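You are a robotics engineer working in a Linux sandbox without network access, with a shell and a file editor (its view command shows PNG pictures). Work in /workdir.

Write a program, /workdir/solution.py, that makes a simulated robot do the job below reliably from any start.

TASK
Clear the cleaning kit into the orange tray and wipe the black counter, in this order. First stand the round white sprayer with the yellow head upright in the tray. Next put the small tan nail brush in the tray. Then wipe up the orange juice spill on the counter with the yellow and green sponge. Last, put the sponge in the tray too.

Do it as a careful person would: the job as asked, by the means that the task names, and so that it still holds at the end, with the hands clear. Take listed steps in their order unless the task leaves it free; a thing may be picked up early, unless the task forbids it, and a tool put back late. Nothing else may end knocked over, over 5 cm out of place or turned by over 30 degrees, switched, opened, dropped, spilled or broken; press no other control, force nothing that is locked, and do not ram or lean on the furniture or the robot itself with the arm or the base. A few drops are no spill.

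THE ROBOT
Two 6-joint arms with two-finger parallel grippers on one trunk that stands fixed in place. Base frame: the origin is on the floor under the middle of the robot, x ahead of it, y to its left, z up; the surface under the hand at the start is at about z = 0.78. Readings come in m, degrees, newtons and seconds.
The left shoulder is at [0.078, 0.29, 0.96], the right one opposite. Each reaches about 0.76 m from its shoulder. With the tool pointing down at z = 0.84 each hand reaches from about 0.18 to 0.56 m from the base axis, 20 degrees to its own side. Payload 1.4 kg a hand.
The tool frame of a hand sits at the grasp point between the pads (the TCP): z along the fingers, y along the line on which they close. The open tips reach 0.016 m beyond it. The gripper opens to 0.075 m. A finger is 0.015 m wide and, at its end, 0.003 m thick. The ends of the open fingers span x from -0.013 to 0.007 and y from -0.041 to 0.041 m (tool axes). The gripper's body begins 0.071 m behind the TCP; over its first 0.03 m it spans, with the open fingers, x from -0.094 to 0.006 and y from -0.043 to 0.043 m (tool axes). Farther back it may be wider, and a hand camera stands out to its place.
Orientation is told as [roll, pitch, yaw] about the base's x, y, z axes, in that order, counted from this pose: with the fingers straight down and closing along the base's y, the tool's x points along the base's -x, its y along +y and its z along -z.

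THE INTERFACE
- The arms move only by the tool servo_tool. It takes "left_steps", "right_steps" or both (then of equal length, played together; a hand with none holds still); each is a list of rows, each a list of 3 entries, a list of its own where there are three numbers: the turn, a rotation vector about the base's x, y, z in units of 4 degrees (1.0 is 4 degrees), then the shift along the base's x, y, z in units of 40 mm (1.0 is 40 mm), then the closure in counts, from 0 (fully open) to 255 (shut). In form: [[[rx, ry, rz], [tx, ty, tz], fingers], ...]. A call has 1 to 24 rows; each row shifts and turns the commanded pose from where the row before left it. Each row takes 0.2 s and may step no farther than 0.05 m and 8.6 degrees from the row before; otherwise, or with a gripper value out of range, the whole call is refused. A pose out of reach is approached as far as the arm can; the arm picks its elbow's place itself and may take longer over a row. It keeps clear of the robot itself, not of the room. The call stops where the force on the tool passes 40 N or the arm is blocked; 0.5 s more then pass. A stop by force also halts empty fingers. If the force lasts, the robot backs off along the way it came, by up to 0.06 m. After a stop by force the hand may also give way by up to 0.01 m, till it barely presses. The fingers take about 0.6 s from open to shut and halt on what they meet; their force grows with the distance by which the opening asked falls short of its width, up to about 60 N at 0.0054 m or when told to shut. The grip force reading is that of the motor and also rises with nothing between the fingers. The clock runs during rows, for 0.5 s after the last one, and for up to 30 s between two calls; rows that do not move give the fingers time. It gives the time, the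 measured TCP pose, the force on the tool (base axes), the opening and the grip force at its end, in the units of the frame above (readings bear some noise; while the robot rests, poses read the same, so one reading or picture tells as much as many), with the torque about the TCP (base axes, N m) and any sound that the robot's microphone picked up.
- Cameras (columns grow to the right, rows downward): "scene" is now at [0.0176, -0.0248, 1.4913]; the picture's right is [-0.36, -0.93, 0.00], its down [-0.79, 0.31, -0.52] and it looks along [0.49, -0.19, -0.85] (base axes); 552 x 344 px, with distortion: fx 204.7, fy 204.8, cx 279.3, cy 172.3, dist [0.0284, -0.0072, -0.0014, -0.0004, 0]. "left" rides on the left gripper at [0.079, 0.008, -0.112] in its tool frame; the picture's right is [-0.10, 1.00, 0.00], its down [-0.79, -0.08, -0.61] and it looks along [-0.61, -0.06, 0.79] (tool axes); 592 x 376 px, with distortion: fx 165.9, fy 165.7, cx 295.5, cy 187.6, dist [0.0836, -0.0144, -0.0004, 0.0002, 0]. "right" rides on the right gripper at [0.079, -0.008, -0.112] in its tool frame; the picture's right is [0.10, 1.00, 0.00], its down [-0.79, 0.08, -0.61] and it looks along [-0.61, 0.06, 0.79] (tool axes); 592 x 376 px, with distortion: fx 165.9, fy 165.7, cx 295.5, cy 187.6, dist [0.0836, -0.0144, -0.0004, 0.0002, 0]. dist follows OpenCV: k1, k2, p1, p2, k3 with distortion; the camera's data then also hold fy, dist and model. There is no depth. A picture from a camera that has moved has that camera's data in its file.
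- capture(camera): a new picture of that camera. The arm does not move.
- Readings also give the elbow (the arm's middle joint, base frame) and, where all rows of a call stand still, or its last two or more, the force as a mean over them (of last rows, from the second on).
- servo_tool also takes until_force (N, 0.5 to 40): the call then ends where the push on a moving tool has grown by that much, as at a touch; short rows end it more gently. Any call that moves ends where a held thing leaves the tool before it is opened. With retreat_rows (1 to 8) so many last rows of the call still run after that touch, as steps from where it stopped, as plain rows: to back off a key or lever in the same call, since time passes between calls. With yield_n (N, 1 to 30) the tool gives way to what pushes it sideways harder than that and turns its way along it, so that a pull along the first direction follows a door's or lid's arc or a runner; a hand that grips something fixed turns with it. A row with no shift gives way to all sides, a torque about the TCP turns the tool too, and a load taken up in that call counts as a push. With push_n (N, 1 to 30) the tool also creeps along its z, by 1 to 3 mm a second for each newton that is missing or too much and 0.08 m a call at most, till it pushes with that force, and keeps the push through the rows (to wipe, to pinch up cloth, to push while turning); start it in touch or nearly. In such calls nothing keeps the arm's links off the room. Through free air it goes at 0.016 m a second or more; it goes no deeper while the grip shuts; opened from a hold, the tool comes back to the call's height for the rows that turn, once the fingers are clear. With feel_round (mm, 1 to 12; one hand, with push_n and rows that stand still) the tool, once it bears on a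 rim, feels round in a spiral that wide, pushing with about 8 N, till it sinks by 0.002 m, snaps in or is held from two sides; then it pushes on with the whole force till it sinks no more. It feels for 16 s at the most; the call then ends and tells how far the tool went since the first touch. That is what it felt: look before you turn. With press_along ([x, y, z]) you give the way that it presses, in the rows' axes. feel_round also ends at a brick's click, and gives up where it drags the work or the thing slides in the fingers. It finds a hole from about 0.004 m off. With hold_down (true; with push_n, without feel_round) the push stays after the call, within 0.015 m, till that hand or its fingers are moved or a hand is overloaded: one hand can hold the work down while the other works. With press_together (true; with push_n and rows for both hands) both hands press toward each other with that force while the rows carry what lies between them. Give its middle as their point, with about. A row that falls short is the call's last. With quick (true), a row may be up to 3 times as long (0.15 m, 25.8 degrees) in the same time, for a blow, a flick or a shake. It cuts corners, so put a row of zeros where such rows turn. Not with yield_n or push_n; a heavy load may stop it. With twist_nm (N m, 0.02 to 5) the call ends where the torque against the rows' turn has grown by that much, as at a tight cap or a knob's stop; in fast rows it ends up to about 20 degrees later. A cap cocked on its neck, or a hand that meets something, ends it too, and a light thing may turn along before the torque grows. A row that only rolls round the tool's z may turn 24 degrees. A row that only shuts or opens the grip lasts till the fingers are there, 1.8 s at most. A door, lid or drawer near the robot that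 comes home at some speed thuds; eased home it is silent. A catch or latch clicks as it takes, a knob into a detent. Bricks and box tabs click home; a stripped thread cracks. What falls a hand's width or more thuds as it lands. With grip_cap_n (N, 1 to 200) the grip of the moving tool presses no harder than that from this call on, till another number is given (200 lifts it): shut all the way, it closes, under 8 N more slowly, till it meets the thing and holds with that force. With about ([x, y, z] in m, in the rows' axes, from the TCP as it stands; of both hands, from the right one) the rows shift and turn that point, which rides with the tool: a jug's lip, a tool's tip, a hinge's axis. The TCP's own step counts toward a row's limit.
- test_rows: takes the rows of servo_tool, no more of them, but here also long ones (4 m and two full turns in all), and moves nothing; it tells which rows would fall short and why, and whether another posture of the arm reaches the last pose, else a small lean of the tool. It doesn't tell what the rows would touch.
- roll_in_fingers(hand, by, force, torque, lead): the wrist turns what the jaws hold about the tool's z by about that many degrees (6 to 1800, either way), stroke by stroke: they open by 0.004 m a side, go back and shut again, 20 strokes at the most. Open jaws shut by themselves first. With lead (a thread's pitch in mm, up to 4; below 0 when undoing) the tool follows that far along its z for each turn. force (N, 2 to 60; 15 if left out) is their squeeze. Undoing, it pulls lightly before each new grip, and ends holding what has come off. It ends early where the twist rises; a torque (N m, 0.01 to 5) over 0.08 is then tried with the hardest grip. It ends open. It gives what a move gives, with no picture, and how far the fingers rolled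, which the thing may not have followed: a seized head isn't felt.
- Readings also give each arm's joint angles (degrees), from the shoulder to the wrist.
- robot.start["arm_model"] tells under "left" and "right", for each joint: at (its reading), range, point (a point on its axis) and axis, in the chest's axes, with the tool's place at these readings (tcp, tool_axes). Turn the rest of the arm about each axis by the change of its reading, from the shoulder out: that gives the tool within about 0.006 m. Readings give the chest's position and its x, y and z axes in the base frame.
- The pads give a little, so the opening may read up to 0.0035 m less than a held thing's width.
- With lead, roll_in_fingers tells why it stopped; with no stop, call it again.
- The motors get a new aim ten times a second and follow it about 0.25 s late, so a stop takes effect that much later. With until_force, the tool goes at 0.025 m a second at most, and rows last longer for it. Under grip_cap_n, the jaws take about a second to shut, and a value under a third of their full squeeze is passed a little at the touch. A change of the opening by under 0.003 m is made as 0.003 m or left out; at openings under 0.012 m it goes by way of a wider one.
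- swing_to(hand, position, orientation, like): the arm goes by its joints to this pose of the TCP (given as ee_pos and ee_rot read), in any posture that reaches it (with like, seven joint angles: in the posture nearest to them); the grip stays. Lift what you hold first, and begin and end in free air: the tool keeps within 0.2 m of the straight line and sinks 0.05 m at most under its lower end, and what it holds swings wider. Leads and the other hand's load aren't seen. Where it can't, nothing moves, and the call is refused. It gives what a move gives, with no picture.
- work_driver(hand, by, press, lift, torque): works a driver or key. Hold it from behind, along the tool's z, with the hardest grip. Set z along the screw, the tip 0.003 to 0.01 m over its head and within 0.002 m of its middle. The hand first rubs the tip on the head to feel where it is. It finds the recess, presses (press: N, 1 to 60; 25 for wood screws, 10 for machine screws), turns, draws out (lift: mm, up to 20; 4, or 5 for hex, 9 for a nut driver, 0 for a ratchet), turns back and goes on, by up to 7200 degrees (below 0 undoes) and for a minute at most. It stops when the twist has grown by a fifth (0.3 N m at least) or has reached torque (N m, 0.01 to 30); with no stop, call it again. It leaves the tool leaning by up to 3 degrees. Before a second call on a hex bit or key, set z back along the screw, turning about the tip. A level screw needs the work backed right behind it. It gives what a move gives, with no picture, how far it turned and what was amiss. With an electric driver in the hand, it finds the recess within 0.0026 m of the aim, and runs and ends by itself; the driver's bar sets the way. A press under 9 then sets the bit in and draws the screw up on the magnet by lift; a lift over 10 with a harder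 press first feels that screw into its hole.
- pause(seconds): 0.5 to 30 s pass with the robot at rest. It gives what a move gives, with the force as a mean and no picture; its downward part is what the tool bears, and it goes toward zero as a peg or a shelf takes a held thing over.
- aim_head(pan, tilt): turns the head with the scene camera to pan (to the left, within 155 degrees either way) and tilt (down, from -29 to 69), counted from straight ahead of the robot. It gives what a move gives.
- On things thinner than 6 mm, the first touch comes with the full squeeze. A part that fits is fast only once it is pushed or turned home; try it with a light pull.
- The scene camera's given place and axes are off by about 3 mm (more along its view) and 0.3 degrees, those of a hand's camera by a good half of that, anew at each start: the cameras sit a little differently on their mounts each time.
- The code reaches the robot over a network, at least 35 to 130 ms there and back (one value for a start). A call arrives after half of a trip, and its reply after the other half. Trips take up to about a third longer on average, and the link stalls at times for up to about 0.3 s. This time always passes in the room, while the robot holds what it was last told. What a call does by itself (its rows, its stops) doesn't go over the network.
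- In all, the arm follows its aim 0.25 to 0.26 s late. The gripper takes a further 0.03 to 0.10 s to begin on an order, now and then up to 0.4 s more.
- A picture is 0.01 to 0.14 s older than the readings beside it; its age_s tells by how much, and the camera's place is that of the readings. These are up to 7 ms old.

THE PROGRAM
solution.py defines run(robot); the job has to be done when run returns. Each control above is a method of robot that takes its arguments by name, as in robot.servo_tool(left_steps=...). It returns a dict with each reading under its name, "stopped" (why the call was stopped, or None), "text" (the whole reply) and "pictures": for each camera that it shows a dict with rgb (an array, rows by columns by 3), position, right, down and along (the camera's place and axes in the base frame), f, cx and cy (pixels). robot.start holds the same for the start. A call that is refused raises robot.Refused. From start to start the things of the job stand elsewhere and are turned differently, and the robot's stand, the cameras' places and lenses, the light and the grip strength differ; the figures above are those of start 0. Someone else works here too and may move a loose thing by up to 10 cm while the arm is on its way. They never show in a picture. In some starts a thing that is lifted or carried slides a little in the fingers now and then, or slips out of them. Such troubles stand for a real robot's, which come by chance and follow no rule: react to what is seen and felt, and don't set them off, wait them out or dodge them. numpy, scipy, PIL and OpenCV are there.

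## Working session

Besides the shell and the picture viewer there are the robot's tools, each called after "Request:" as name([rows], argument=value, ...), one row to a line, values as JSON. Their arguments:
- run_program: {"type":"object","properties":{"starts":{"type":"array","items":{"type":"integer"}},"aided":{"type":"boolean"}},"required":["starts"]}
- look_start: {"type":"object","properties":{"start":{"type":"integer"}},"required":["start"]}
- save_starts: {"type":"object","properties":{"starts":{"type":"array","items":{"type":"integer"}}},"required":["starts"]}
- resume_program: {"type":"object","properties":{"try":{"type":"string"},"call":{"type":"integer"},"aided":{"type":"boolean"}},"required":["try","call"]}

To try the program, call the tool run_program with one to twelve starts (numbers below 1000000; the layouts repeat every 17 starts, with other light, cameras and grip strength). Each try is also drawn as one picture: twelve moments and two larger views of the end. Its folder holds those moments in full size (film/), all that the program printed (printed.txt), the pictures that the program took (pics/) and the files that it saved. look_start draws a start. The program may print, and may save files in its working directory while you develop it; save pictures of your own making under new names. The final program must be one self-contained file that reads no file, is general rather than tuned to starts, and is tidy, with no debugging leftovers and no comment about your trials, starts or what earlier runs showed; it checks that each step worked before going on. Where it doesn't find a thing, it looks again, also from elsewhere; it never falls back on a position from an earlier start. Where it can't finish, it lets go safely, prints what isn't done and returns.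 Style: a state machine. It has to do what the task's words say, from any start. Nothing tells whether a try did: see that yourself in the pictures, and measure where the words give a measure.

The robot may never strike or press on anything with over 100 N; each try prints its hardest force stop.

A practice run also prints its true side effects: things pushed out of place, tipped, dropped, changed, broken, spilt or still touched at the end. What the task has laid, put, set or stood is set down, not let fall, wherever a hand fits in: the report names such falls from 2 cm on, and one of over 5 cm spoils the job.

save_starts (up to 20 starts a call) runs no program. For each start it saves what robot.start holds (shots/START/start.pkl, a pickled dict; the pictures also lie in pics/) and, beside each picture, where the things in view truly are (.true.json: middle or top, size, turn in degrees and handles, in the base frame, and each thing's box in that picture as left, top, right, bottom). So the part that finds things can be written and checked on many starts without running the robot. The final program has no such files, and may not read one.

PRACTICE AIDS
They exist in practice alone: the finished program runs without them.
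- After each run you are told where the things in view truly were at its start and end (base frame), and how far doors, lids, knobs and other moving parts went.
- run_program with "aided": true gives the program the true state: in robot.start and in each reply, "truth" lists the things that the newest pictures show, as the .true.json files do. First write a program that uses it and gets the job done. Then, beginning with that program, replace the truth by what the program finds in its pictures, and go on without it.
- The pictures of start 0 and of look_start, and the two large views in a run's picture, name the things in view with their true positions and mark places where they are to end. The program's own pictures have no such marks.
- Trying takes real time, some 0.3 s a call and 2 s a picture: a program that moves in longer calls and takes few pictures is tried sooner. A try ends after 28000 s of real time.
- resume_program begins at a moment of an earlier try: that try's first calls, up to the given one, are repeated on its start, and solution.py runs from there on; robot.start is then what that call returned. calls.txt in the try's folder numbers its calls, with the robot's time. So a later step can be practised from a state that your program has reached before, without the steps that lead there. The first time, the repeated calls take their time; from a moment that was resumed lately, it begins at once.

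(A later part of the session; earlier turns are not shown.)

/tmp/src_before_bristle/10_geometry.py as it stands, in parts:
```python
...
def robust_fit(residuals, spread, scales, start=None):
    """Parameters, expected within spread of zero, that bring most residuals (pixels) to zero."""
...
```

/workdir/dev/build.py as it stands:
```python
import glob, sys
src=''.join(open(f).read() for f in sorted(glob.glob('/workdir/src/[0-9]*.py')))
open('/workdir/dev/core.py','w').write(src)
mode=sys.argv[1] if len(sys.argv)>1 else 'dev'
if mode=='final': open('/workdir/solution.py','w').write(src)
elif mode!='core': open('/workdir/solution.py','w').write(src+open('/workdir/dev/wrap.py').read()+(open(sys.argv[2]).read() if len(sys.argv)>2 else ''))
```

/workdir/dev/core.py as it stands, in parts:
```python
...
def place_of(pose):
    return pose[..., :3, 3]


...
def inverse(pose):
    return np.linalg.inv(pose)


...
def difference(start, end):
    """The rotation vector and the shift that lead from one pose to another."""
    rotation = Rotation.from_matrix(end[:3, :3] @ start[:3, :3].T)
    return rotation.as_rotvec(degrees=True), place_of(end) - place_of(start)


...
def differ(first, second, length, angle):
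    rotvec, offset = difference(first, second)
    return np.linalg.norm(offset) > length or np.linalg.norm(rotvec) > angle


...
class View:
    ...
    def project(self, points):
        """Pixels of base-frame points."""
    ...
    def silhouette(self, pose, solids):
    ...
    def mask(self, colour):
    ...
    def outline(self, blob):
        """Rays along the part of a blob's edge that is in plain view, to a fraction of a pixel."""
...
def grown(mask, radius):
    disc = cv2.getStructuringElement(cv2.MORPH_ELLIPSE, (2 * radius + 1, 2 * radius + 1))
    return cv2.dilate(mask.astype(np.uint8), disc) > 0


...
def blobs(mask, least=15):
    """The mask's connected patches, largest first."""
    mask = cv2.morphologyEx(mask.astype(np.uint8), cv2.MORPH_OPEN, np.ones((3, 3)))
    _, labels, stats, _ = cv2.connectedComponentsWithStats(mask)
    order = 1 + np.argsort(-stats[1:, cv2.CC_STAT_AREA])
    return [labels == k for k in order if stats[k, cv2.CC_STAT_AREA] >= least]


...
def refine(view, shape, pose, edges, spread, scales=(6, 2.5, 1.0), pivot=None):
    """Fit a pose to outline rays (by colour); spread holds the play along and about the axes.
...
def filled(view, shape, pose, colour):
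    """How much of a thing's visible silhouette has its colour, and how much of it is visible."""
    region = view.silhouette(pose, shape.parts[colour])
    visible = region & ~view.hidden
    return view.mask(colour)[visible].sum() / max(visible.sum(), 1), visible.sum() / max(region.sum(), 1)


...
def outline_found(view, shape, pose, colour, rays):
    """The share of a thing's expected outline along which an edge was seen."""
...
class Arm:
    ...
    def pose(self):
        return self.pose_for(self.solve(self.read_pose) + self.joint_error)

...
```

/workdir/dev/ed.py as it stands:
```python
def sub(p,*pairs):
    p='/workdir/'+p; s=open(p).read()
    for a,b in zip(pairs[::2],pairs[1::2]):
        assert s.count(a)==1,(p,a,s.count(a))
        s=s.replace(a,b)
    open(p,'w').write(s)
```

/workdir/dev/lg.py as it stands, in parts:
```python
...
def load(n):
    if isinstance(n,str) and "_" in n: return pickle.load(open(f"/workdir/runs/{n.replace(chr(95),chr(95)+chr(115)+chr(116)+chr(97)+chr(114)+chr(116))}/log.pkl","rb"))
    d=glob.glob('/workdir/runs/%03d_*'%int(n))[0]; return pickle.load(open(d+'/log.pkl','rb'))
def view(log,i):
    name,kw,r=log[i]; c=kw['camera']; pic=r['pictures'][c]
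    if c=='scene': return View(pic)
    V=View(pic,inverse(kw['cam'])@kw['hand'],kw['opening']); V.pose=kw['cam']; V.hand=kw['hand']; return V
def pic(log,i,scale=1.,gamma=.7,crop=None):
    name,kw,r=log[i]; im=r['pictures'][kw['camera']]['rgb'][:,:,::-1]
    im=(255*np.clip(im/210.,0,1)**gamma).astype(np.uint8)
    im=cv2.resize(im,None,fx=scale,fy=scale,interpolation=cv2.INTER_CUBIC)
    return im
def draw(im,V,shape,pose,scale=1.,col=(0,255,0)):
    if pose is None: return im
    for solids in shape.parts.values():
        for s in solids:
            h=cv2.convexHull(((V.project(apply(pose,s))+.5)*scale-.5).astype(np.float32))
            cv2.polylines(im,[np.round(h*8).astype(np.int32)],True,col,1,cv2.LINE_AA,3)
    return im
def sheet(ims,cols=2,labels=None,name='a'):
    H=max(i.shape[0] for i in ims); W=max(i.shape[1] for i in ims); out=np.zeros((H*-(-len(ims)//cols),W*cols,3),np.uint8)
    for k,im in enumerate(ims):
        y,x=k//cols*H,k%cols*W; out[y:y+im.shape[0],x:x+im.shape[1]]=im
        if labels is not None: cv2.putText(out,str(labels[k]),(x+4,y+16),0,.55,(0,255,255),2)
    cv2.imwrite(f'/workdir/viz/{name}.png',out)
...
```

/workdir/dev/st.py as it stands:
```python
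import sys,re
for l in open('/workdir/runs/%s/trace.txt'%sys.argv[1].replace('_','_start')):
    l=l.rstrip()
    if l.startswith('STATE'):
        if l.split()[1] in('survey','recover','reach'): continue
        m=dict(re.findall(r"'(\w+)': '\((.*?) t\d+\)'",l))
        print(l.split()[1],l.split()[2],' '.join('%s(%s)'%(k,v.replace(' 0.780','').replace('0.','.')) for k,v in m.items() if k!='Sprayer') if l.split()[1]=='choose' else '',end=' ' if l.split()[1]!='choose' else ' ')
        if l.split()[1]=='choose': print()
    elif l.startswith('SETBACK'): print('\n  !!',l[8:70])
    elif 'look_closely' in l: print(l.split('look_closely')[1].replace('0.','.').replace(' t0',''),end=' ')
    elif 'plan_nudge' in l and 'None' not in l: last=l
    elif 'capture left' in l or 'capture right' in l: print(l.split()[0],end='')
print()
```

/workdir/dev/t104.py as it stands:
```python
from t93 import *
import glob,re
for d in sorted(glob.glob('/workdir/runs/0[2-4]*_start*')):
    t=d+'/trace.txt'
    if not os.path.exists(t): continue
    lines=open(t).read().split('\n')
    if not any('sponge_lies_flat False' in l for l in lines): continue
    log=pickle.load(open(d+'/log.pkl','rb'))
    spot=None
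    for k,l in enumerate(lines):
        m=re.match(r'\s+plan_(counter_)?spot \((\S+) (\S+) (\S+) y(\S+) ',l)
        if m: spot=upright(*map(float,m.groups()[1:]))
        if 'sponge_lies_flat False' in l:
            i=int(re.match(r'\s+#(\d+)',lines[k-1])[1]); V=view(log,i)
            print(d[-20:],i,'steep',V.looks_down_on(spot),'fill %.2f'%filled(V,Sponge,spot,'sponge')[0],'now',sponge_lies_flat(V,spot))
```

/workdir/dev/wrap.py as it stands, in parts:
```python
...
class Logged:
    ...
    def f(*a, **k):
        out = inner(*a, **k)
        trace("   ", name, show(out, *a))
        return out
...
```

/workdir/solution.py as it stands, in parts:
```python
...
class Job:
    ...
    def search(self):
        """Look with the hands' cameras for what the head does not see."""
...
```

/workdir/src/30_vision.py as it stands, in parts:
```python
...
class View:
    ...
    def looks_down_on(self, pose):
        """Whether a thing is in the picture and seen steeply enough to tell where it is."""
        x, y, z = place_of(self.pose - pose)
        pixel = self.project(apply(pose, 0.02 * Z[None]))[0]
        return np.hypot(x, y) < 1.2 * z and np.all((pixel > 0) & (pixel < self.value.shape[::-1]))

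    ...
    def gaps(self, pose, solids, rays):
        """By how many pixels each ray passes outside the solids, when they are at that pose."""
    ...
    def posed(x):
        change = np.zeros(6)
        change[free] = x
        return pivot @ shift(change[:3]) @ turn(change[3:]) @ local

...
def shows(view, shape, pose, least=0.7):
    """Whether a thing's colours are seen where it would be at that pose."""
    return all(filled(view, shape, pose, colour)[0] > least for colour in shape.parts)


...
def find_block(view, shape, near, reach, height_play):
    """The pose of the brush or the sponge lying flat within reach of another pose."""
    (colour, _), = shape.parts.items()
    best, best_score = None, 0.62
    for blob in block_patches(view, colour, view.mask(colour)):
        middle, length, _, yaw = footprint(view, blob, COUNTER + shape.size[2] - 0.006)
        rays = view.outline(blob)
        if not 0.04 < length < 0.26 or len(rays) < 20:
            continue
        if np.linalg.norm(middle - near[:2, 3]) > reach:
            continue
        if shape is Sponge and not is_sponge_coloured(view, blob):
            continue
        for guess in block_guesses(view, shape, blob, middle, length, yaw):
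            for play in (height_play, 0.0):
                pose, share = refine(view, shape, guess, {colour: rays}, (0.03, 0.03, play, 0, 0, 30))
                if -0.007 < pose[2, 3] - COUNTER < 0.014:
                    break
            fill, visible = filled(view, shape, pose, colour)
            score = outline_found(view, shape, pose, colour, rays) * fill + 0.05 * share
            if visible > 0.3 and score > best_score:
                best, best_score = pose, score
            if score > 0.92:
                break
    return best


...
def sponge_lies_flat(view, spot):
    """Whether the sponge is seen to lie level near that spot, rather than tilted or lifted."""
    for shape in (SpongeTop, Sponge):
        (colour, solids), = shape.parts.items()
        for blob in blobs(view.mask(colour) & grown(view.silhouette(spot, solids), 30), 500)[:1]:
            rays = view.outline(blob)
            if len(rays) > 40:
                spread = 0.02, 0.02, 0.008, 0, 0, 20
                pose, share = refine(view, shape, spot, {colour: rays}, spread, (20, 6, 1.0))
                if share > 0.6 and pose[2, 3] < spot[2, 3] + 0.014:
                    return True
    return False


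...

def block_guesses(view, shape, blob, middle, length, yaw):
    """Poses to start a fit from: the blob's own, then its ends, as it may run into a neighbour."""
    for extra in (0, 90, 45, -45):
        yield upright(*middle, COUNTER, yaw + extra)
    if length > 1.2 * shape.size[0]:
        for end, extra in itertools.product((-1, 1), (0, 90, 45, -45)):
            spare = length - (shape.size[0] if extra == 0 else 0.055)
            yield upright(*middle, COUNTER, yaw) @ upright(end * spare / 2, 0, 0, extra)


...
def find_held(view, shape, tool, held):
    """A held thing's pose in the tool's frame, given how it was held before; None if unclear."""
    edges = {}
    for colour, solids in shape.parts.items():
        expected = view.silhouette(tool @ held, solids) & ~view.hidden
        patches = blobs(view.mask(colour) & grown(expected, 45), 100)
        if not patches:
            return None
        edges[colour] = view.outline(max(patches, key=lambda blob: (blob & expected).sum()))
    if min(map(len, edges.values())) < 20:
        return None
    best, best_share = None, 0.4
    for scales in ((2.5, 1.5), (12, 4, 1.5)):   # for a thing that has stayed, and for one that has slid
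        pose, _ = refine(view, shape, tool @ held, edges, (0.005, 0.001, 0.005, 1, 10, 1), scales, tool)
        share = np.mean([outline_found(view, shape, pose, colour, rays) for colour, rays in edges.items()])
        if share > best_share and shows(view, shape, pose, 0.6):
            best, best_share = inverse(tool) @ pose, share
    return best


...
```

```bash
cd /workdir && python3 - <<'EOF'
import sys; sys.path.insert(0,'dev')
from ed import sub
sub('src/30_vision.py','''                if share > 0.6 and pose[2, 3] < spot[2, 3] + 0.014:
                    return True
    return False
''','''                if share > 0.6 and pose[2, 3] < spot[2, 3] + 0.014:
                    return True
    return not view.looks_down_on(spot) and shows(view, Sponge, spot, 0.6)
''')
EOF
python3 dev/build.py core && cd dev && python3 t104.py; python3 st.py 049_136009; python3 st.py 049_136011; grep -n "find_held\|put_back" ../runs/049_start136011/trace.txt | cut -c1-160; cat t40.py
```

```text
/runs/028_start12012 101 steep False fill 0.83 now True
/runs/028_start12012 107 steep False fill 0.80 now True
/runs/028_start12012 113 steep False fill 0.80 now True
/runs/033_start64009 97 steep False fill 0.80 now True
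/runs/033_start64009 103 steep False fill 0.79 now True
/runs/033_start64009 109 steep False fill 0.83 now True
runs/049_start136010 113 steep False fill 0.73 now True
runs/049_start136010 119 steep False fill 0.71 now True
runs/049_start136010 125 steep False fill 0.73 now True
choose None Tray(.358 .055 y91) Brush(.282 .317 y119) Sponge(.556 .270 y-5) 
calibrate Sprayer  #6#8#10#14 Sprayer(.350 -.222 .775 y90) grasp Sprayer  #16 Sprayer(.351 -.221 .774 y91) #19 Sprayer(.351 -.222 .775 y90) #25#28stow Sprayer  #30#33#35choose Sprayer Tray(.358 .055 y91) Brush(.282 .317 y119) Sponge(.557 .271 y-5) 
calibrate Brush  #45#47#49#53 Brush(.277 .324 .780 y118) grasp Brush  #55 Brush(.277 .322 .779 y118) #61#64stow Brush  #67#70#72choose Brush Tray(.358 .055 y91) Brush(.407 .102 .784 y105) Sponge(.557 .270 y-5) 
#81 Sponge(.551 .276 .786 y-3) grasp Sponge  #83 Sponge(.550 .279 .784 y-2) #89#92wipe Sponge  #96#100#103inspect Sponge  stow Sponge  #110#113#115#120choose Sponge Tray(.358 .055 y91) Brush(.408 .102 .784 y106) Sponge(.335 .085 .784 y90) 
finish Sponge  
choose None Tray(.420 -.025 y90) Brush(.328 .252 y11) Sponge(.562 .182 y4) 
calibrate Sprayer  #7#9#11#16 Sprayer(.410 -.269 .777 y89) grasp Sprayer  #18 Sprayer(.409 -.270 .778 y91) #20 Sprayer(.409 -.268 .781 y91) #26#29put_back Sprayer  choose Sprayer Tray(.420 -.025 y90) Brush(.328 .252 y11) Sponge(.562 .181 y3) 
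#40 Sprayer(.407 -.273 .779 y92) grasp Sprayer  #42 Sprayer(.404 -.270 .778 y90) #44 Sprayer(.405 -.269 .779 y89) #50#53put_back Sprayer  choose Sprayer Tray(.420 -.025 y90) Brush(.328 .252 y11) Sponge(.563 .181 y3) 
#64 Sprayer(.405 -.272 .779 y92) grasp Sprayer  #66 Sprayer(.402 -.269 .778 y90) #68 Sprayer(.403 -.268 .779 y89) #74#77stow Sprayer  #79#82#84choose Sprayer Tray(.420 -.025 y90) Brush(.328 .252 y11) Sponge(.562 .181 y2) 
calibrate Brush  #91#93#95#99 Brush(.327 .249 .776 y12) grasp Brush  #101 Brush(.327 .249 .776 y11) #107#110stow Brush  #114#117#119choose Brush Tray(.420 -.025 y90) Brush(.467 .029 .784 y88) Sponge(.562 .180 y2) 
#127 Sponge(.559 .176 .784 y4) grasp Sponge  #129 Sponge(.560 .175 .783 y4) #135#138wipe Sponge  #142#146#149inspect Sponge  stow Sponge  #154#157#159#164choose Sponge Tray(.420 -.025 y90) Brush(.468 .029 .784 y89) Sponge(.393 .012 .784 y88) 
finish Sponge  
44:    find_held (array([ 0.637 ,  0.2998, -0.2216]), array([ 0.0009, -0.0027,  0.0165]))
45:STATE put_back Sprayer {'Tray': '(0.420 -0.025 0.780 y90 t0)', 'Brush': '(0.328 0.252 0.780 y11 t0)', 'Sponge': '(0.562 0.182 0.780 y4 t0)', 'Sprayer': '(0.4
81:    find_held (array([ 0.5687,  0.0346, -0.4345]), array([ 0.0017, -0.0024,  0.0169]))
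82:STATE put_back Sprayer {'Tray': '(0.420 -0.025 0.780 y90 t0)', 'Brush': '(0.328 0.252 0.780 y11 t0)', 'Sponge': '(0.562 0.181 0.780 y3 t0)', 'Sprayer': '(0.4
118:    find_held (array([ 0.9873,  0.4719, -0.8113]), array([ 0.0025, -0.0018, -0.0014]))
123:    find_held (array([ 0.1261, -0.0279,  0.1524]), array([-0.0007,  0.0002, -0.0001]))
128:    find_held (array([-0.0828, -0.5058,  0.045 ]), array([-0.0017,  0.0001,  0.0013]))
131:    find_held (array([ 0.0748,  0.0424, -0.0494]), array([ 0.0001, -0.0002, -0.0001]))
import sys,glob,re,os
for d in sorted(sum([glob.glob('/workdir/runs/%s_*'%p) for p in sys.argv[1:]],[])):
    L=open(d+'/trace.txt').read().split('\n'); out=[]; spot=None; shape=None; wait=False; states=[]; held=[]
    for l in L:
        if l.startswith('STATE'):
            st=l.split()[1]; states.append(st)
            if wait and st!='survey':
                m=re.search(r"'%s': '\((\S+) (\S+) \S+ y(\S+) "%shape,l)
                if m and spot: out.append('%s %3.0f %3.0f y%3.0f'%(shape[:3],1000*(float(m[1])-spot[0]),1000*(float(m[2])-spot[1]),(float(m[3])-spot[2]+90)%180-90))
                else: out.append(shape[:3]+' ??')
                wait=False
            if st=='stow': shape=l.split()[2]; wait=True
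        m=re.search(r"plan_spot \((\S+) (\S+) \S+ y(\S+) ",l)
        if m: spot=[float(x) for x in m.groups()]
        m=re.search(r"find_held \(array\(\[(.*)\]\), array\(\[(.*)\]\)",l)
        if m: held.append('%.0f/%.0f'%(max(abs(float(x)) for x in m[1].split(',')),1000*max(abs(float(x)) for x in m[2].split(','))))
        elif 'find_held' in l: held.append('-')
    txt='\n'.join(L)
    print(os.path.basename(d).ljust(14),' | '.join(out),' '.join(held),'wipes',states.count('wipe'),'aside',states.count('set_aside'),'nudge',states.count('nudge'),'cling',txt.count('lies_flat False'),'left',txt.count('left the tool'))
```

```bash
cd /workdir/dev && sed -n 36,52p ../runs/049_start136011/trace.txt | cut -c1-200; sed -n 74,84p ../runs/049_start136011/trace.txt | cut -c1-200;  sed -n 110,120p ../runs/049_start136011/trace.txt | cut -c1-200; grep -n "find_held" -B3 ../runs/049_start136009/trace.txt | cut -c1-200; cat > t105.py <<'EOF'
from lg import *
log=load('049_136011'); ims=[]
for i in (26,29,50,53,74,77):
    ims.append(pic(log,i)[:, 100:500])
log=load('049_136009')
for i in (30,33,35):
    ims.append(pic(log,i)[:, 100:500])
sheet(ims,3,(26,29,50,53,74,77,'b30','b33','b35'),name='b')
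EOF
python3 t105.py
```

```text
  #22 t33.0 servo r x1  [0.4136, -0.2826, 0.9618] [1.6, -32.7, 86.0] [3.8, -1.0, 1.6] 0.06 0.0   err -1.4 -0.3 0.4
  #23 t33.7 servo r x1  [0.4133, -0.2788, 0.9588] [1.5, -32.9, 85.5] [1.8, -0.3, 0.2] 0.06 0.0   err 1.2 0.2 -0.2
  #24 t34.5 servo r x1  [0.4133, -0.2708, 0.9564] [1.5, -32.6, 86.2] [0.8, -0.5, -0.5] 0.06 0.1   err -0.2 0.5 0.9
  #25 t35.3 servo r x1  [0.4145, -0.2655, 0.9554] [1.5, -32.9, 85.8] [4.6, -1.5, 1.7] 0.06 0.1   err 0.1 -0.5 -0.6
  #26 capture right
  #27 t37.6 servo r x6  [0.4139, -0.2646, 0.9558] [1.3, -32.9, 86.0] [3.5, -1.3, 0.1] 0.0191 51.9  
  #28 t38.9 servo r x4  [0.4119, -0.2644, 0.9772] [2.0, -32.8, 85.7] [-1.9, -0.3, -3.6] 0.0151 52.3  
  #29 capture right
    find_held (array([ 0.637 ,  0.2998, -0.2216]), array([ 0.0009, -0.0027,  0.0165]))
STATE put_back Sprayer {'Tray': '(0.420 -0.025 0.780 y90 t0)', 'Brush': '(0.328 0.252 0.780 y11 t0)', 'Sponge': '(0.562 0.182 0.780 y4 t0)', 'Sprayer': '(0.409 -0.268 0.780 y91 t0)'} juice 534 cpu 2.3
  #30 t40.2 servo r x2  [0.4161, -0.2649, 0.9793] [1.7, -32.4, 90.2] [-5.8, 0.8, -3.1] 0.0148 51.8   err 0.3 0.5 -2.1
  #31 t41.6 servo r x4  [0.4154, -0.2643, 0.9786] [1.2, -32.4, 90.5] [4.4, -2.3, 10.1] 0.0148 51.9   err -5.4 1.2 -10.7
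  #32 t43.1 servo r x4  [0.4187, -0.2634, 0.9671] [1.6, -32.4, 90.8] [0.9, -0.9, 1.6] 0.0499 0.0  
  #33 t44.7 servo r x6  [0.4181, -0.3013, 0.9873] [0.6, -32.7, 90.7] [-3.1, 1.3, -1.6] 0.0499 0.1  ['right hand out of reach, approached as far as the arm can: row 5 (row 5: joint 4 at its end (1 is a
STATE survey Sprayer {'Tray': '(0.420 -0.025 0.780 y90 t0)', 'Brush': '(0.328 0.252 0.780 y11 t0)', 'Sponge': '(0.562 0.182 0.780 y4 t0)', 'Sprayer': '(0.409 -0.268 0.780 y91 t0)'} juice 534 cpu 2.3
  #34 t50.1 servo r x24  [0.2836, -0.4422, 1.034] [4.2, -10.7, -24.7] [1.3, -2.0, 0.5] 0.0499 0.0  
  #35 t51.5 servo r x4  [0.2617, -0.4551, 1.0335] [2.2, -10.9, -38.9] [1.8, -0.6, 1.5] 0.0499 0.0  
  #47 t65.8 servo r x1  [0.4112, -0.278, 0.9583] [0.9, -32.7, 89.5] [4.0, -1.2, 1.4] 0.0597 0.1   err -0.8 -0.4 -0.6
  #48 t66.6 servo r x1  [0.4107, -0.2716, 0.9554] [1.3, -32.9, 89.4] [5.0, -2.1, 0.1] 0.0597 0.1   err -0.5 0.0 0.1
  #49 t67.3 servo r x1  [0.411, -0.2665, 0.9528] [1.3, -32.8, 89.5] [5.2, -2.2, 1.2] 0.0597 0.2   err 0.8 -0.4 -0.1
  #50 capture right
  #51 t69.4 servo r x6  [0.4104, -0.2656, 0.9525] [1.3, -32.8, 89.5] [2.5, -1.4, 0.6] 0.0194 52.3  
  #52 t70.8 servo r x4  [0.4086, -0.2656, 0.9757] [2.0, -32.8, 89.1] [-0.6, -0.6, -3.5] 0.0151 51.9  
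  #53 capture right
    find_held (array([ 0.5687,  0.0346, -0.4345]), array([ 0.0017, -0.0024,  0.0169]))
STATE put_back Sprayer {'Tray': '(0.420 -0.025 0.780 y90 t0)', 'Brush': '(0.328 0.252 0.780 y11 t0)', 'Sponge': '(0.562 0.181 0.780 y3 t0)', 'Sprayer': '(0.405 -0.269 0.780 y89 t0)'} juice 532 cpu 3.7
  #54 t71.8 servo r x1  [0.4138, -0.2656, 0.9746] [2.1, -32.3, 88.7] [-2.6, -1.0, -1.7] 0.0151 53.0   err 2.4 -1.0 0.8
  #55 t73.0 servo r x3  [0.412, -0.2643, 0.9699] [1.7, -32.7, 88.9] [4.7, -1.0, 1.9] 0.0151 51.9   err -1.9 0.9 -3.9
  #70 t96.7 servo r x1  [0.409, -0.2833, 0.959] [1.2, -32.6, 89.3] [3.9, -1.5, 1.6] 0.06 0.2   err -0.3 -0.4 0.4
  #71 t97.5 servo r x1  [0.4082, -0.2782, 0.9566] [1.2, -32.7, 89.4] [3.7, -1.4, 1.8] 0.06 0.0   err 0.9 0.3 0.0
  #72 t98.3 servo r x1  [0.408, -0.2694, 0.956] [1.2, -33.2, 89.4] [-1.0, -0.7, 0.4] 0.06 0.1   err -2.0 0.4 -0.0
  #73 t99.1 servo r x1  [0.4093, -0.2657, 0.9525] [1.1, -32.9, 89.5] [3.3, -1.7, 1.0] 0.06 0.0   err 0.9 -1.0 -0.2
  #74 capture right
  #75 t101.4 servo r x6  [0.4089, -0.2652, 0.9524] [0.9, -32.7, 89.3] [2.8, -0.4, 0.1] 0.0197 51.9  
  #76 t102.8 servo r x4  [0.4069, -0.2654, 0.9751] [1.7, -32.7, 88.8] [-2.5, 0.1, -4.8] 0.0197 52.5  
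  #77 capture right
    find_held (array([ 0.9873,  0.4719, -0.8113]), array([ 0.0025, -0.0018, -0.0014]))
STATE stow Sprayer {'Tray': '(0.420 -0.025 0.780 y90 t0)', 'Brush': '(0.328 0.252 0.780 y11 t0)', 'Sponge': '(0.563 0.181 0.780 y3 t0)', 'Sprayer': '(0.403 -0.268 0.780 y89 t0)'} juice 533 cpu 5.2
    plan_spot (0.456 -0.090 0.784 y30 t0)
40-  #26 t37.4 servo r x6  [0.3552, -0.225, 0.9509] [3.9, -27.8, 85.3] [0.2, -0.2, -0.7] 0.0198 60.0  
41-  #27 t38.7 servo r x4  [0.3521, -0.2256, 0.9709] [5.1, -27.5, 84.7] [-0.2, -0.8, -4.4] 0.0198 60.0  
42-  #28 capture right
43:    find_held (array([-0.3479, -0.9223,  0.5943]), array([-0.0035,  0.001 ,  0.0016]))
--
45-    plan_spot (0.394 -0.009 0.784 y46 t0)
46-  #29 t43.2 servo r x16  [0.4028, -0.0184, 1.0335] [-0.8, -26.1, 43.4] [5.1, 3.7, 1.2] 0.0198 60.1  
47-  #30 capture right
48:    find_held (array([-0.2446,  0.5454,  0.0906]), array([ 0.0005,  0.001 , -0.0007]))
--
50-    find_tray (0.358 0.055 0.780 y91 t0)
51-  #32 t45.6 servo r x7  [0.4015, -0.0174, 0.9853] [-0.6, -27.8, 43.1] [6.0, 4.2, 1.2] 0.0198 59.7   err 0.7 0.8 -2.5
52-  #33 capture right
53:    find_held (array([2.4725, 4.7463, 1.1622]), array([ 0.0195,  0.0008, -0.0164]))
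54-  #34 t47.5 servo r x5  [0.4169, -0.0025, 0.959] [1.1, -24.0, 43.1] [-4.9, -3.4, -1.8] 0.0198 60.3   err -1.9 -0.5 -3.7
55-  #35 capture right
56:    find_held (array([-2.5015, -4.8493,  0.3683]), array([-0.0198, -0.0008,  0.0167]))
```

View /workdir/viz/b.png

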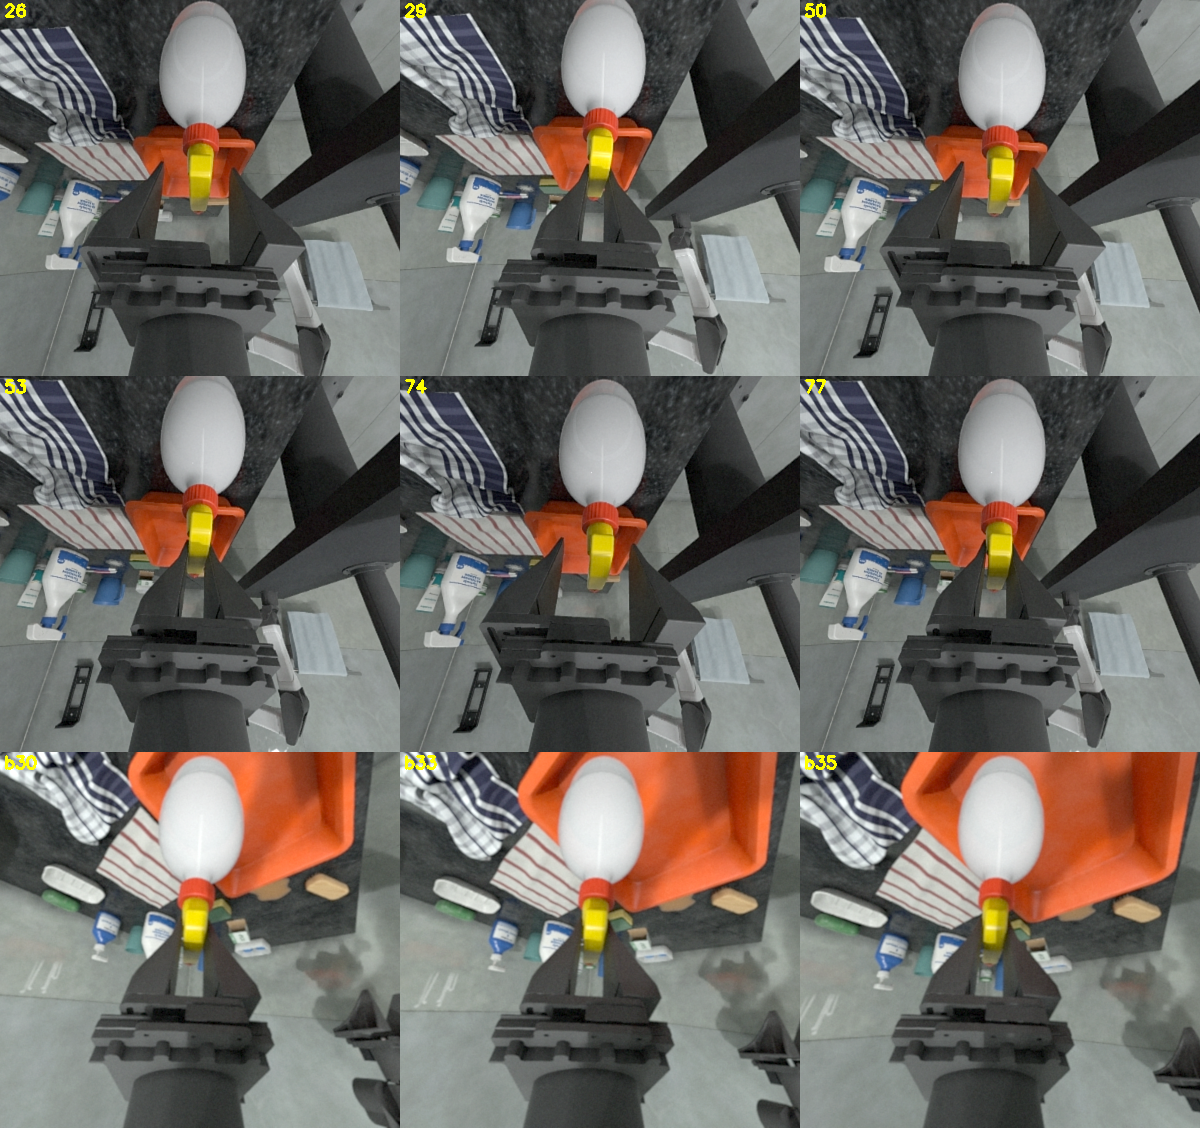

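```bash
cd /workdir/dev && cat > t106.py <<'EOF'
from lg import *
import re
def held_fits(view, shape, tool, held):
    edges = {}
    for colour, solids in shape.parts.items():
        expected = view.silhouette(tool @ held, solids) & ~view.hidden
        patches = blobs(view.mask(colour) & grown(expected, 45), 100)
        if not patches: return None,[]
        edges[colour] = view.outline(max(patches, key=lambda blob: (blob & expected).sum()))
    out=[]
    for scales in ((2.5, 1.5), (12, 4, 1.5)):
        pose, _ = refine(view, shape, tool @ held, edges, (0.005, 0.001, 0.005, 1, 10, 1), scales, tool)
        out.append((pose,[outline_found(view, shape, pose, colour, rays) for colour, rays in edges.items()],[filled(view,shape,pose,c)[0] for c in shape.parts]))
    return edges,out
if __name__=='__main__':
  log=load('049_136009'); ims=[]
  for i in (30,33,35):
    V=view(log,i); kw=log[i][1]; im=pic(log,i,3)
    edges,out=held_fits(V,Sprayer,kw['hand'],kw['held'])
    for (pose,sh,fl),col in zip(out,((0,255,0),(255,0,0))):
        print(i,np.round(sh,2),np.round(fl,2),difference(inverse(kw['held']),inverse(pose)@kw['hand'])); draw(im,V,Sprayer,pose,3,col)
    for rays in edges.values():
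        for p in V.project(place_of(V.pose)+rays@V.pose[:3,:3].T): cv2.circle(im,tuple(np.round((p+.5)*3-.5).astype(int).tolist()),1,(255,0,255),-1)
    ims.append(im[:700,700:1100])
  sheet(ims,3,name='b')
EOF
python3 t106.py
```

```text
30 [0.67 0.74] [0.79 0.91] (array([-0.2389,  0.545 ,  0.0774]), array([ 0.0005,  0.0009, -0.0007]))
30 [0.67 0.74] [0.79 0.91] (array([-0.2446,  0.5454,  0.0906]), array([ 0.0005,  0.001 , -0.0007]))
33 [0.56 0.8 ] [0.82 0.91] (array([-0.3856, -0.3658,  0.072 ]), array([-0.0012,  0.0007,  0.0005]))
33 [0.86 0.53] [0.66 0.81] (array([2.4725, 4.7463, 1.1622]), array([ 0.0195,  0.0008, -0.0164]))
35 [0.84 0.82] [0.88 0.9 ] (array([-2.5682, -4.6194,  0.4011]), array([-0.019 , -0.0006,  0.0161]))
35 [0.84 0.83] [0.88 0.9 ] (array([-2.5015, -4.8493,  0.3683]), array([-0.0198, -0.0008,  0.0167]))
```

View /workdir/viz/b.png

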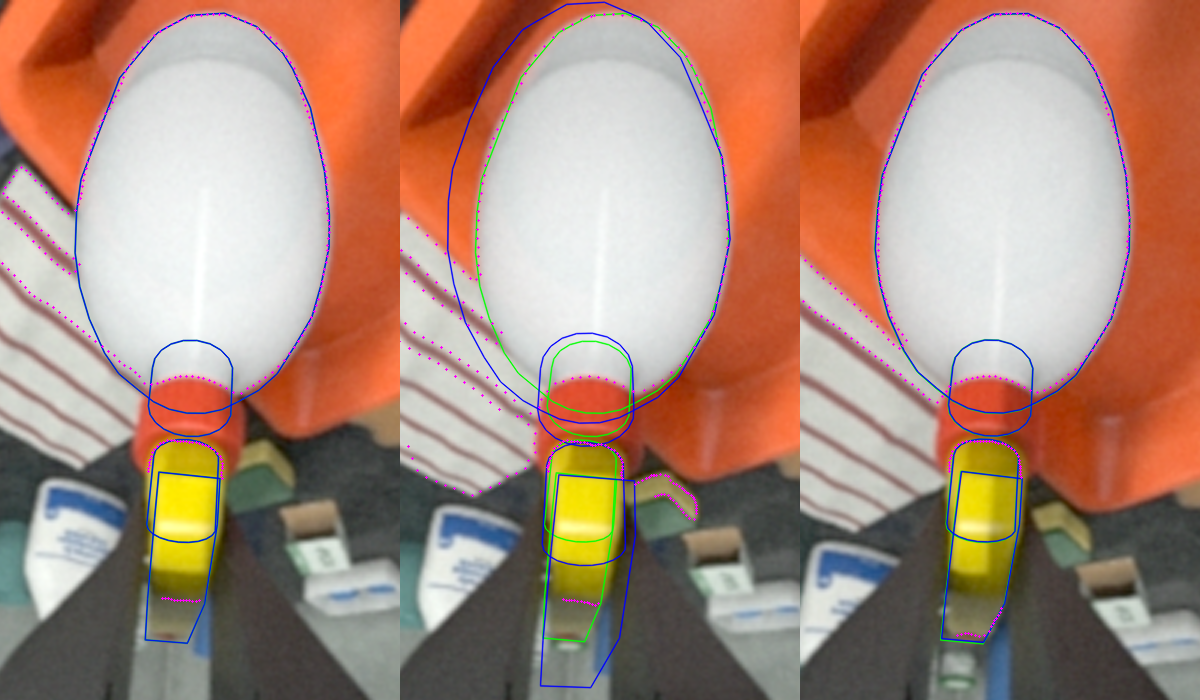

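```bash
cd /workdir/dev && cat > t107.py <<'EOF'
from t106 import *
import os
from multiprocessing import Pool
def work(d):
    if not os.path.exists(d+'/log.pkl'): return []
    log=pickle.load(open(d+'/log.pkl','rb')); res=[]
    for i,(n,kw,r) in enumerate(log):
        if n=='capture' and kw.get('load')=='Sprayer':
            V=view(log,i); edges,out=held_fits(V,Sprayer,kw['hand'],kw['held'])
            if not out: continue
            res.append((os.path.basename(d),i,[(np.round(1000*difference(inverse(kw['held']),inverse(p)@kw['hand'])[1]),np.round(sh,2),np.round(fl,2),p) for p,sh,fl in out]))
    return res
if __name__=='__main__':
    ds=sorted(glob.glob('/workdir/runs/03[1-9]_*')+glob.glob('/workdir/runs/04[5-9]_*'))
    with Pool(4) as p: R=sum(p.map(work,ds),[])
    pickle.dump(R,open('/tmp/held.pkl','wb')); print(len(R))
    for d,i,(a,b) in R:
        if differ(a[3],b[3],.004,3):
            old=int(np.mean(b[1])>np.mean(a[1])); new=int(np.mean(b[1]*b[2])>np.mean(a[1]*a[2]))
            print(d,i,*a[:3],'|',*b[:3],old,new,'<<<' if old!=new else '')
EOF
nproc; OMP_NUM_THREADS=1 OPENBLAS_NUM_THREADS=1 python3 t107.py
```

```text
2
499
034_start75013 32 [-1.  0.  1.] [0.6  0.78] [0.87 0.91] | [ 16.   1. -13.] [0.69 0.51] [0.76 0.81] 0 0 
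035_start86009 33 [-1. -0.  1.] [0.67 0.79] [0.79 0.91] | [10. -3.  2.] [0.   0.82] [0.63 0.93] 0 0 
037_start86012 34 [ 2.  0. -1.] [0.68 0.81] [0.83 0.91] | [ 9.  1. -6.] [0.65 0.75] [0.77 0.88] 0 0 
039_start97011 29 [ 3.  0. -2.] [0.69 0.75] [0.77 0.92] | [ 8.  1. -5.] [0.67 0.73] [0.74 0.9 ] 0 0 
039_start97011 32 [-2.  0.  1.] [0.67 0.8 ] [0.83 0.91] | [ 21.   1. -18.] [0.74 0.48] [0.69 0.8 ] 0 0 
045_start108007 32 [-1.  0.  1.] [0.73 0.8 ] [0.77 0.91] | [ 7. -2.  1.] [0.21 0.83] [0.64 0.92] 0 0 
046_start119006 33 [-1. -0.  1.] [0.71 0.81] [0.82 0.91] | [ 7. -2.  1.] [0.   0.85] [0.7  0.93] 0 0 
046_start119006 35 [ 0. -0. -0.] [0.71 0.82] [0.81 0.91] | [ 9. -3.  0.] [0.   0.83] [0.67 0.92] 0 0 
046_start119009 29 [ 1.  0. -1.] [0.67 0.74] [0.78 0.91] | [ 9.  1. -7.] [0.68 0.62] [0.72 0.88] 0 0 
046_start119009 32 [-2. -0.  1.] [0.64 0.8 ] [0.82 0.91] | [ 7.  0. -5.] [0.68 0.68] [0.75 0.88] 0 0 
046_start119014 31 [-2.  0.  0.] [0.66 0.78] [0.83 0.92] | [12. -2. -4.] [0.24 0.73] [0.66 0.9 ] 0 0 
049_start136006 33 [-1.  0.  1.] [0.67 0.81] [0.78 0.91] | [ 9. -3.  1.] [0.   0.85] [0.63 0.93] 0 0 
049_start136008 34 [-1.  0.  0.] [0.68 0.75] [0.79 0.91] | [10. -2. -4.] [0.   0.73] [0.66 0.9 ] 0 0 
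049_start136009 33 [-1.  1.  0.] [0.56 0.8 ] [0.82 0.91] | [ 20.   1. -16.] [0.86 0.53] [0.66 0.81] 1 0 <<<
```

```bash
cd /workdir && python3 - <<'EOF'
import pickle,numpy as np
R=pickle.load(open('/tmp/held.pkl','rb'))
s=sorted((max(np.mean(f[1]*f[2]) for f in o),max(np.mean(f[1]) for f in o),min(o[0][2]),d,i) for d,i,o in R)
for x in s[:8]: print(x)
import sys; sys.path.insert(0,'dev')
from ed import sub
sub('src/30_vision.py','''    best, best_share = None, 0.4
    for scales in ((2.5, 1.5), (12, 4, 1.5)):   # for a thing that has stayed, and for one that has slid
        pose, _ = refine(view, shape, tool @ held, edges, (0.005, 0.001, 0.005, 1, 10, 1), scales, tool)
        share = np.mean([outline_found(view, shape, pose, colour, rays) for colour, rays in edges.items()])
        if share > best_share and shows(view, shape, pose, 0.6):
            best, best_share = inverse(tool) @ pose, share
''','''    best, best_score = None, 0.32
    for scales in ((2.5, 1.5), (12, 4, 1.5)):   # for a thing that has stayed, and for one that has slid
        pose, _ = refine(view, shape, tool @ held, edges, (0.005, 0.001, 0.005, 1, 10, 1), scales, tool)
        score = np.mean([outline_found(view, shape, pose, colour, rays) * filled(view, shape, pose, colour)[0]
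                         for colour, rays in edges.items()])
        if score > best_score and shows(view, shape, pose, 0.6):
            best, best_score = inverse(tool) @ pose, score
''')
EOF
python3 dev/build.py dev; awk 'length>110' src/*.py
```

```text
(np.float64(0.49534999999999996), np.float64(0.58), np.float64(0.81), '049_start136010', 29)
(np.float64(0.54605), np.float64(0.635), np.float64(0.79), '034_start75013', 29)
(np.float64(0.5697000000000001), np.float64(0.65), np.float64(0.84), '034_start75013', 34)
(np.float64(0.5760000000000001), np.float64(0.6799999999999999), np.float64(0.76), '033_start64002', 31)
(np.float64(0.5936), np.float64(0.6950000000000001), np.float64(0.82), '049_start136009', 33)
(np.float64(0.5942000000000001), np.float64(0.685), np.float64(0.8), '045_start108003', 28)
(np.float64(0.5949), np.float64(0.72), np.float64(0.72), '039_start97010', 31)
(np.float64(0.5956), np.float64(0.6799999999999999), np.float64(0.83), '034_start75028', 34)
```

```bash
cd /workdir && cat src/10_geometry.py && python3 dev/build.py final && wc -l solution.py && python3 -m pyflakes solution.py 2>&1 | head; python3 - <<'EOF'
import ast,re
src=open('/workdir/solution.py').read()
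t=ast.parse(src)
names=[n.name for n in ast.walk(t) if isinstance(n,(ast.FunctionDef,ast.ClassDef))]
names+= [x.id for n in ast.walk(t) if isinstance(n,(ast.Module,ast.ClassDef)) for a in n.body if isinstance(a,ast.Assign) for tg in a.targets for x in ast.walk(tg) if isinstance(x,ast.Name)]
for n in sorted(set(names)):
    if len(re.findall(r'\b%s\b'%n,src))<2: print('unused',n)
print(max(map(len,src.split('\n'))))
print([l for l in src.split('\n') if re.search(r'open\(|pickle|truth|sleep|trial|TODO',l)])
EOF
```

```text
"""Clear the cleaning kit into the orange tray and wipe the juice off the counter.

A state machine (class Job) does the four steps in order and looks at the result of each.
Things are found by fitting their outlines in the pictures. The tray also serves as the target
against which the arms' joint readings are calibrated. Lengths are in metres, angles in degrees,
and a pose is a 4 x 4 matrix in the base frame; most functions also take stacks of poses.
"""
import copy
import itertools
import re
from collections import Counter

import cv2
import numpy as np
from scipy.ndimage import distance_transform_edt, gaussian_filter1d, map_coordinates
from scipy.spatial.transform import Rotation

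COUNTER = 0.78
X, Y, Z = np.eye(3)


class Setback(Exception):
    """A step did not go as planned and has to be tried again."""


# ---------------------------------------------------------------- geometry

def unit(v):
    return v / (np.linalg.norm(v, axis=-1, keepdims=True) + 1e-12)


def wrap(angle, period=360.0):
    return (angle + period / 2) % period - period / 2


def shift(offset):
    offset = np.asarray(offset, float)
    pose = np.tile(np.eye(4), offset.shape[:-1] + (1, 1))
    pose[..., :3, 3] = offset
    return pose


def turn(rotvec):
    rotvec = np.asarray(rotvec, float)
    pose = np.tile(np.eye(4), rotvec.shape[:-1] + (1, 1))
    matrices = Rotation.from_rotvec(rotvec.reshape(-1, 3), degrees=True).as_matrix()
    pose[..., :3, :3] = matrices.reshape(rotvec.shape[:-1] + (3, 3))
    return pose


def about(axis, angle):
    return turn(np.multiply.outer(angle, axis))


def upright(x, y, z, yaw):
    return shift(np.stack(np.broadcast_arrays(x, y, z), -1)) @ about(Z, yaw)


def tool_turn(heading, lean=0.0, roll=0.0):
    """Fingers down, their tips swung toward the heading by lean, the camera behind them."""
    return about(Z, heading) @ about(X, roll) @ about(Y, 180.0 - np.asarray(lean))


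def place_of(pose):
    return pose[..., :3, 3]


def yaw_of(pose):
    return np.degrees(np.arctan2(pose[..., 1, 0], pose[..., 0, 0]))


def inverse(pose):
    return np.linalg.inv(pose)


def apply(pose, points):
    return points @ np.swapaxes(pose[..., :3, :3], -1, -2) + pose[..., None, :3, 3]


def difference(start, end):
    """The rotation vector and the shift that lead from one pose to another."""
    rotation = Rotation.from_matrix(end[:3, :3] @ start[:3, :3].T)
    return rotation.as_rotvec(degrees=True), place_of(end) - place_of(start)


def displaced(pose, rotvec, offset):
    """The pose turned about its own origin and shifted, both in the base's axes."""
    return shift(place_of(pose) + offset) @ turn(rotvec) @ shift(-place_of(pose)) @ pose


def between(start, end, step, step_angle=5.0):
    """Evenly spaced poses on the straight way after start, up to end."""
    rotvec, offset = difference(start, end)
    count = int(max(1, np.ceil(np.linalg.norm(offset) / step),
                    np.ceil(np.linalg.norm(rotvec) / step_angle)))
    share = np.arange(1, count + 1)[:, None] / count
    return displaced(start, share * rotvec, share * offset)


def raised(pose, height):
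    return shift(Z * height) @ pose


def standing(pose, height=COUNTER):
    return upright(pose[0, 3], pose[1, 3], height, yaw_of(pose))


def aligned(pose, like):
    """A block looks the same turned by half a turn: take the turn that is nearer to a known pose."""
    return pose if pose[:3, 0] @ like[:3, 0] >= 0 else pose @ about(Z, 180.0)


def differ(first, second, length, angle):
    rotvec, offset = difference(first, second)
    return np.linalg.norm(offset) > length or np.linalg.norm(rotvec) > angle


def grid(*ranges):
    """All combinations of the ranges, as one array for each."""
    return np.array(list(itertools.product(*ranges)), float).T


def corners(xs, ys, zs):
    return grid(xs, ys, zs).T


def slab(length, width, radius, *heights):
    """The outline of a rounded rectangle at each of the heights."""
    angle = np.radians(np.add.outer([0, 90, 180, 270], np.linspace(0, 90, 5)))
    x = np.array([[1], [-1], [-1], [1]]) * (length / 2 - radius) + radius * np.cos(angle)
    y = np.array([[1], [1], [-1], [-1]]) * (width / 2 - radius) + radius * np.sin(angle)
    return np.vstack([np.c_[x.ravel(), y.ravel(), np.full(x.size, z)] for z in heights])


def lathe(*profile):
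    """Rings round the z axis, each given as (radius, height)."""
    angle = np.linspace(0, 2 * np.pi, 20, endpoint=False)
    return np.vstack([np.c_[r * np.cos(angle), r * np.sin(angle), np.full(20, z)]
                      for r, z in profile])


def box_distance(points, low, high):
    """Signed distance of points from an axis-parallel box."""
    out = np.array([np.maximum(a - p, p - b) for p, a, b in zip(np.moveaxis(points, -1, 0), low, high)])
    return np.sqrt((np.maximum(out, 0) ** 2).sum(0)) + np.minimum(out.max(0), 0)


def robust_fit(residuals, spread, scales, start=None):
    """Parameters, expected within spread of zero, that bring most residuals (pixels) to zero."""
    spread = np.asarray(spread, float)
    x = np.zeros(len(spread)) if start is None else start / spread
    steps = np.eye(len(x)) * 1e-3
    for scale in scales:
        for _ in range(6):
            r = residuals(x * spread)
            slope = np.stack([(residuals((x + s) * spread) - r) * 1e3 for s in steps], 1)
            weighted = slope.T * (0.5 / (1 + (r / scale) ** 2) ** 2)
            change = np.linalg.solve(weighted @ slope + np.eye(len(x)), -weighted @ r - x)
            x = x + change
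            if np.abs(change).max() < 0.003:
                break
    return x * spread, residuals(x * spread)


1869 solution.py
python3.13: No module named pyflakes
110
['        trial = posed(x)', '        return np.concatenate([view.gaps(trial, shape.parts[c], rays) for c, rays in edges.items()])']
```

```bash
cd /workdir && grep -n "robust_fit\|step_angle\|between(.*,.*,.*,.*)" src/*.py | cut -c1-170; python3 - <<'EOF'
import ast
src=open('/workdir/solution.py').read(); t=ast.parse(src)
# parameters with defaults that no call ever passes, and unused locals
calls={}
for n in ast.walk(t):
    if isinstance(n,ast.Call):
        name=n.func.id if isinstance(n.func,ast.Name) else getattr(n.func,'attr',None)
        calls.setdefault(name,[]).append((99 if any(isinstance(a,ast.Starred) for a in n.args) else len(n.args),{k.arg for k in n.keywords}))
for f in ast.walk(t):
    if isinstance(f,ast.FunctionDef):
        a=[x.arg for x in f.args.args if x.arg not in('self','cls')]; d=len(f.args.defaults)
        for k in range(len(a)-d,len(a)):
            cs=calls.get(f.name,[])
            if f.name!='__init__' and not any(n>k or a[k] in kw for n,kw in cs): print('never passed',f.name,a[k])
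        loads={x.id for x in ast.walk(f) if isinstance(x,ast.Name) and isinstance(x.ctx,ast.Load)}
        for x in a+[x.id for x in ast.walk(f) if isinstance(x,ast.Name) and isinstance(x.ctx,ast.Store)]:
            if x not in loads and x!='_': print('unused',f.name,x)
EOF
```

```text
src/10_geometry.py:91:def between(start, end, step, step_angle=5.0):
src/10_geometry.py:95:                    np.ceil(np.linalg.norm(rotvec) / step_angle)))
src/10_geometry.py:148:def robust_fit(residuals, spread, scales, start=None):
src/30_vision.py:198:    x, gaps = robust_fit(residuals, np.asarray(spread)[free], scales)
src/40_arm.py:155:        robust_fit(residuals, (0.6, 0.6, 0.6, 3, 3, 3, 0.008, 0.008, 0.005), (25, 10, 4, 1.5))
src/40_arm.py:207:        return self.follow(between(self.pose, goal, step, 4.0), **options)
src/50_plans.py:68:    return [*between(arm.pose, clear, 0.008), *between(clear, raised(clear, 0.018), 0.008)]
src/60_job.py:347:                path.extend(between(path[-1], raised(station, -depth), 0.015))
src/60_job.py:348:            path.extend(between(path[-1], raised(path[-1], 0.03 + depth), 0.01))
never passed robust_fit start
never passed specks most
unused block_guesses view
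unused block_guesses blob
```

```bash
cd /workdir && python3 - <<'EOF'
import sys; sys.path.insert(0,'dev')
from ed import sub
sub('src/10_geometry.py','def robust_fit(residuals, spread, scales, start=None):','def robust_fit(residuals, spread, scales):',
 '''    x = np.zeros(len(spread)) if start is None else start / spread
    steps = np.eye(len(x)) * 1e-3
''','''    x, steps = np.zeros(len(spread)), np.eye(len(spread)) * 1e-3
''')
sub('src/30_vision.py','def block_guesses(view, shape, blob, middle, length, yaw):','def block_guesses(shape, middle, length, yaw):',
 'block_guesses(view, shape, blob, middle, length, yaw):\n            for play','block_guesses(shape, middle, length, yaw):\n            for play',
 '''        trial = posed(x)
        return np.concatenate([view.gaps(trial, shape.parts[c], rays) for c, rays in edges.items()])''','''        moved = posed(x)
        return np.concatenate([view.gaps(moved, shape.parts[c], rays) for c, rays in edges.items()])''')
EOF
python3 dev/build.py final && grep -n "block_guesses" solution.py && cd dev && python3 t104.py | tail -2 && cd .. && tail -5 solution.py && md5sum solution.py && cp solution.py /tmp/final_v1.py
```

```text
646:        for guess in block_guesses(shape, middle, length, yaw):
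713:def block_guesses(shape, middle, length, yaw):
runs/049_start136010 119 steep False fill 0.71 now True
runs/049_start136010 125 steep False fill 0.73 now True
        print("Done: the counter is wiped and the kit is in the tray.")


def run(robot):
    Job(robot).run()
aed36f11b1a6460a53f565188ef79999  solution.py
```

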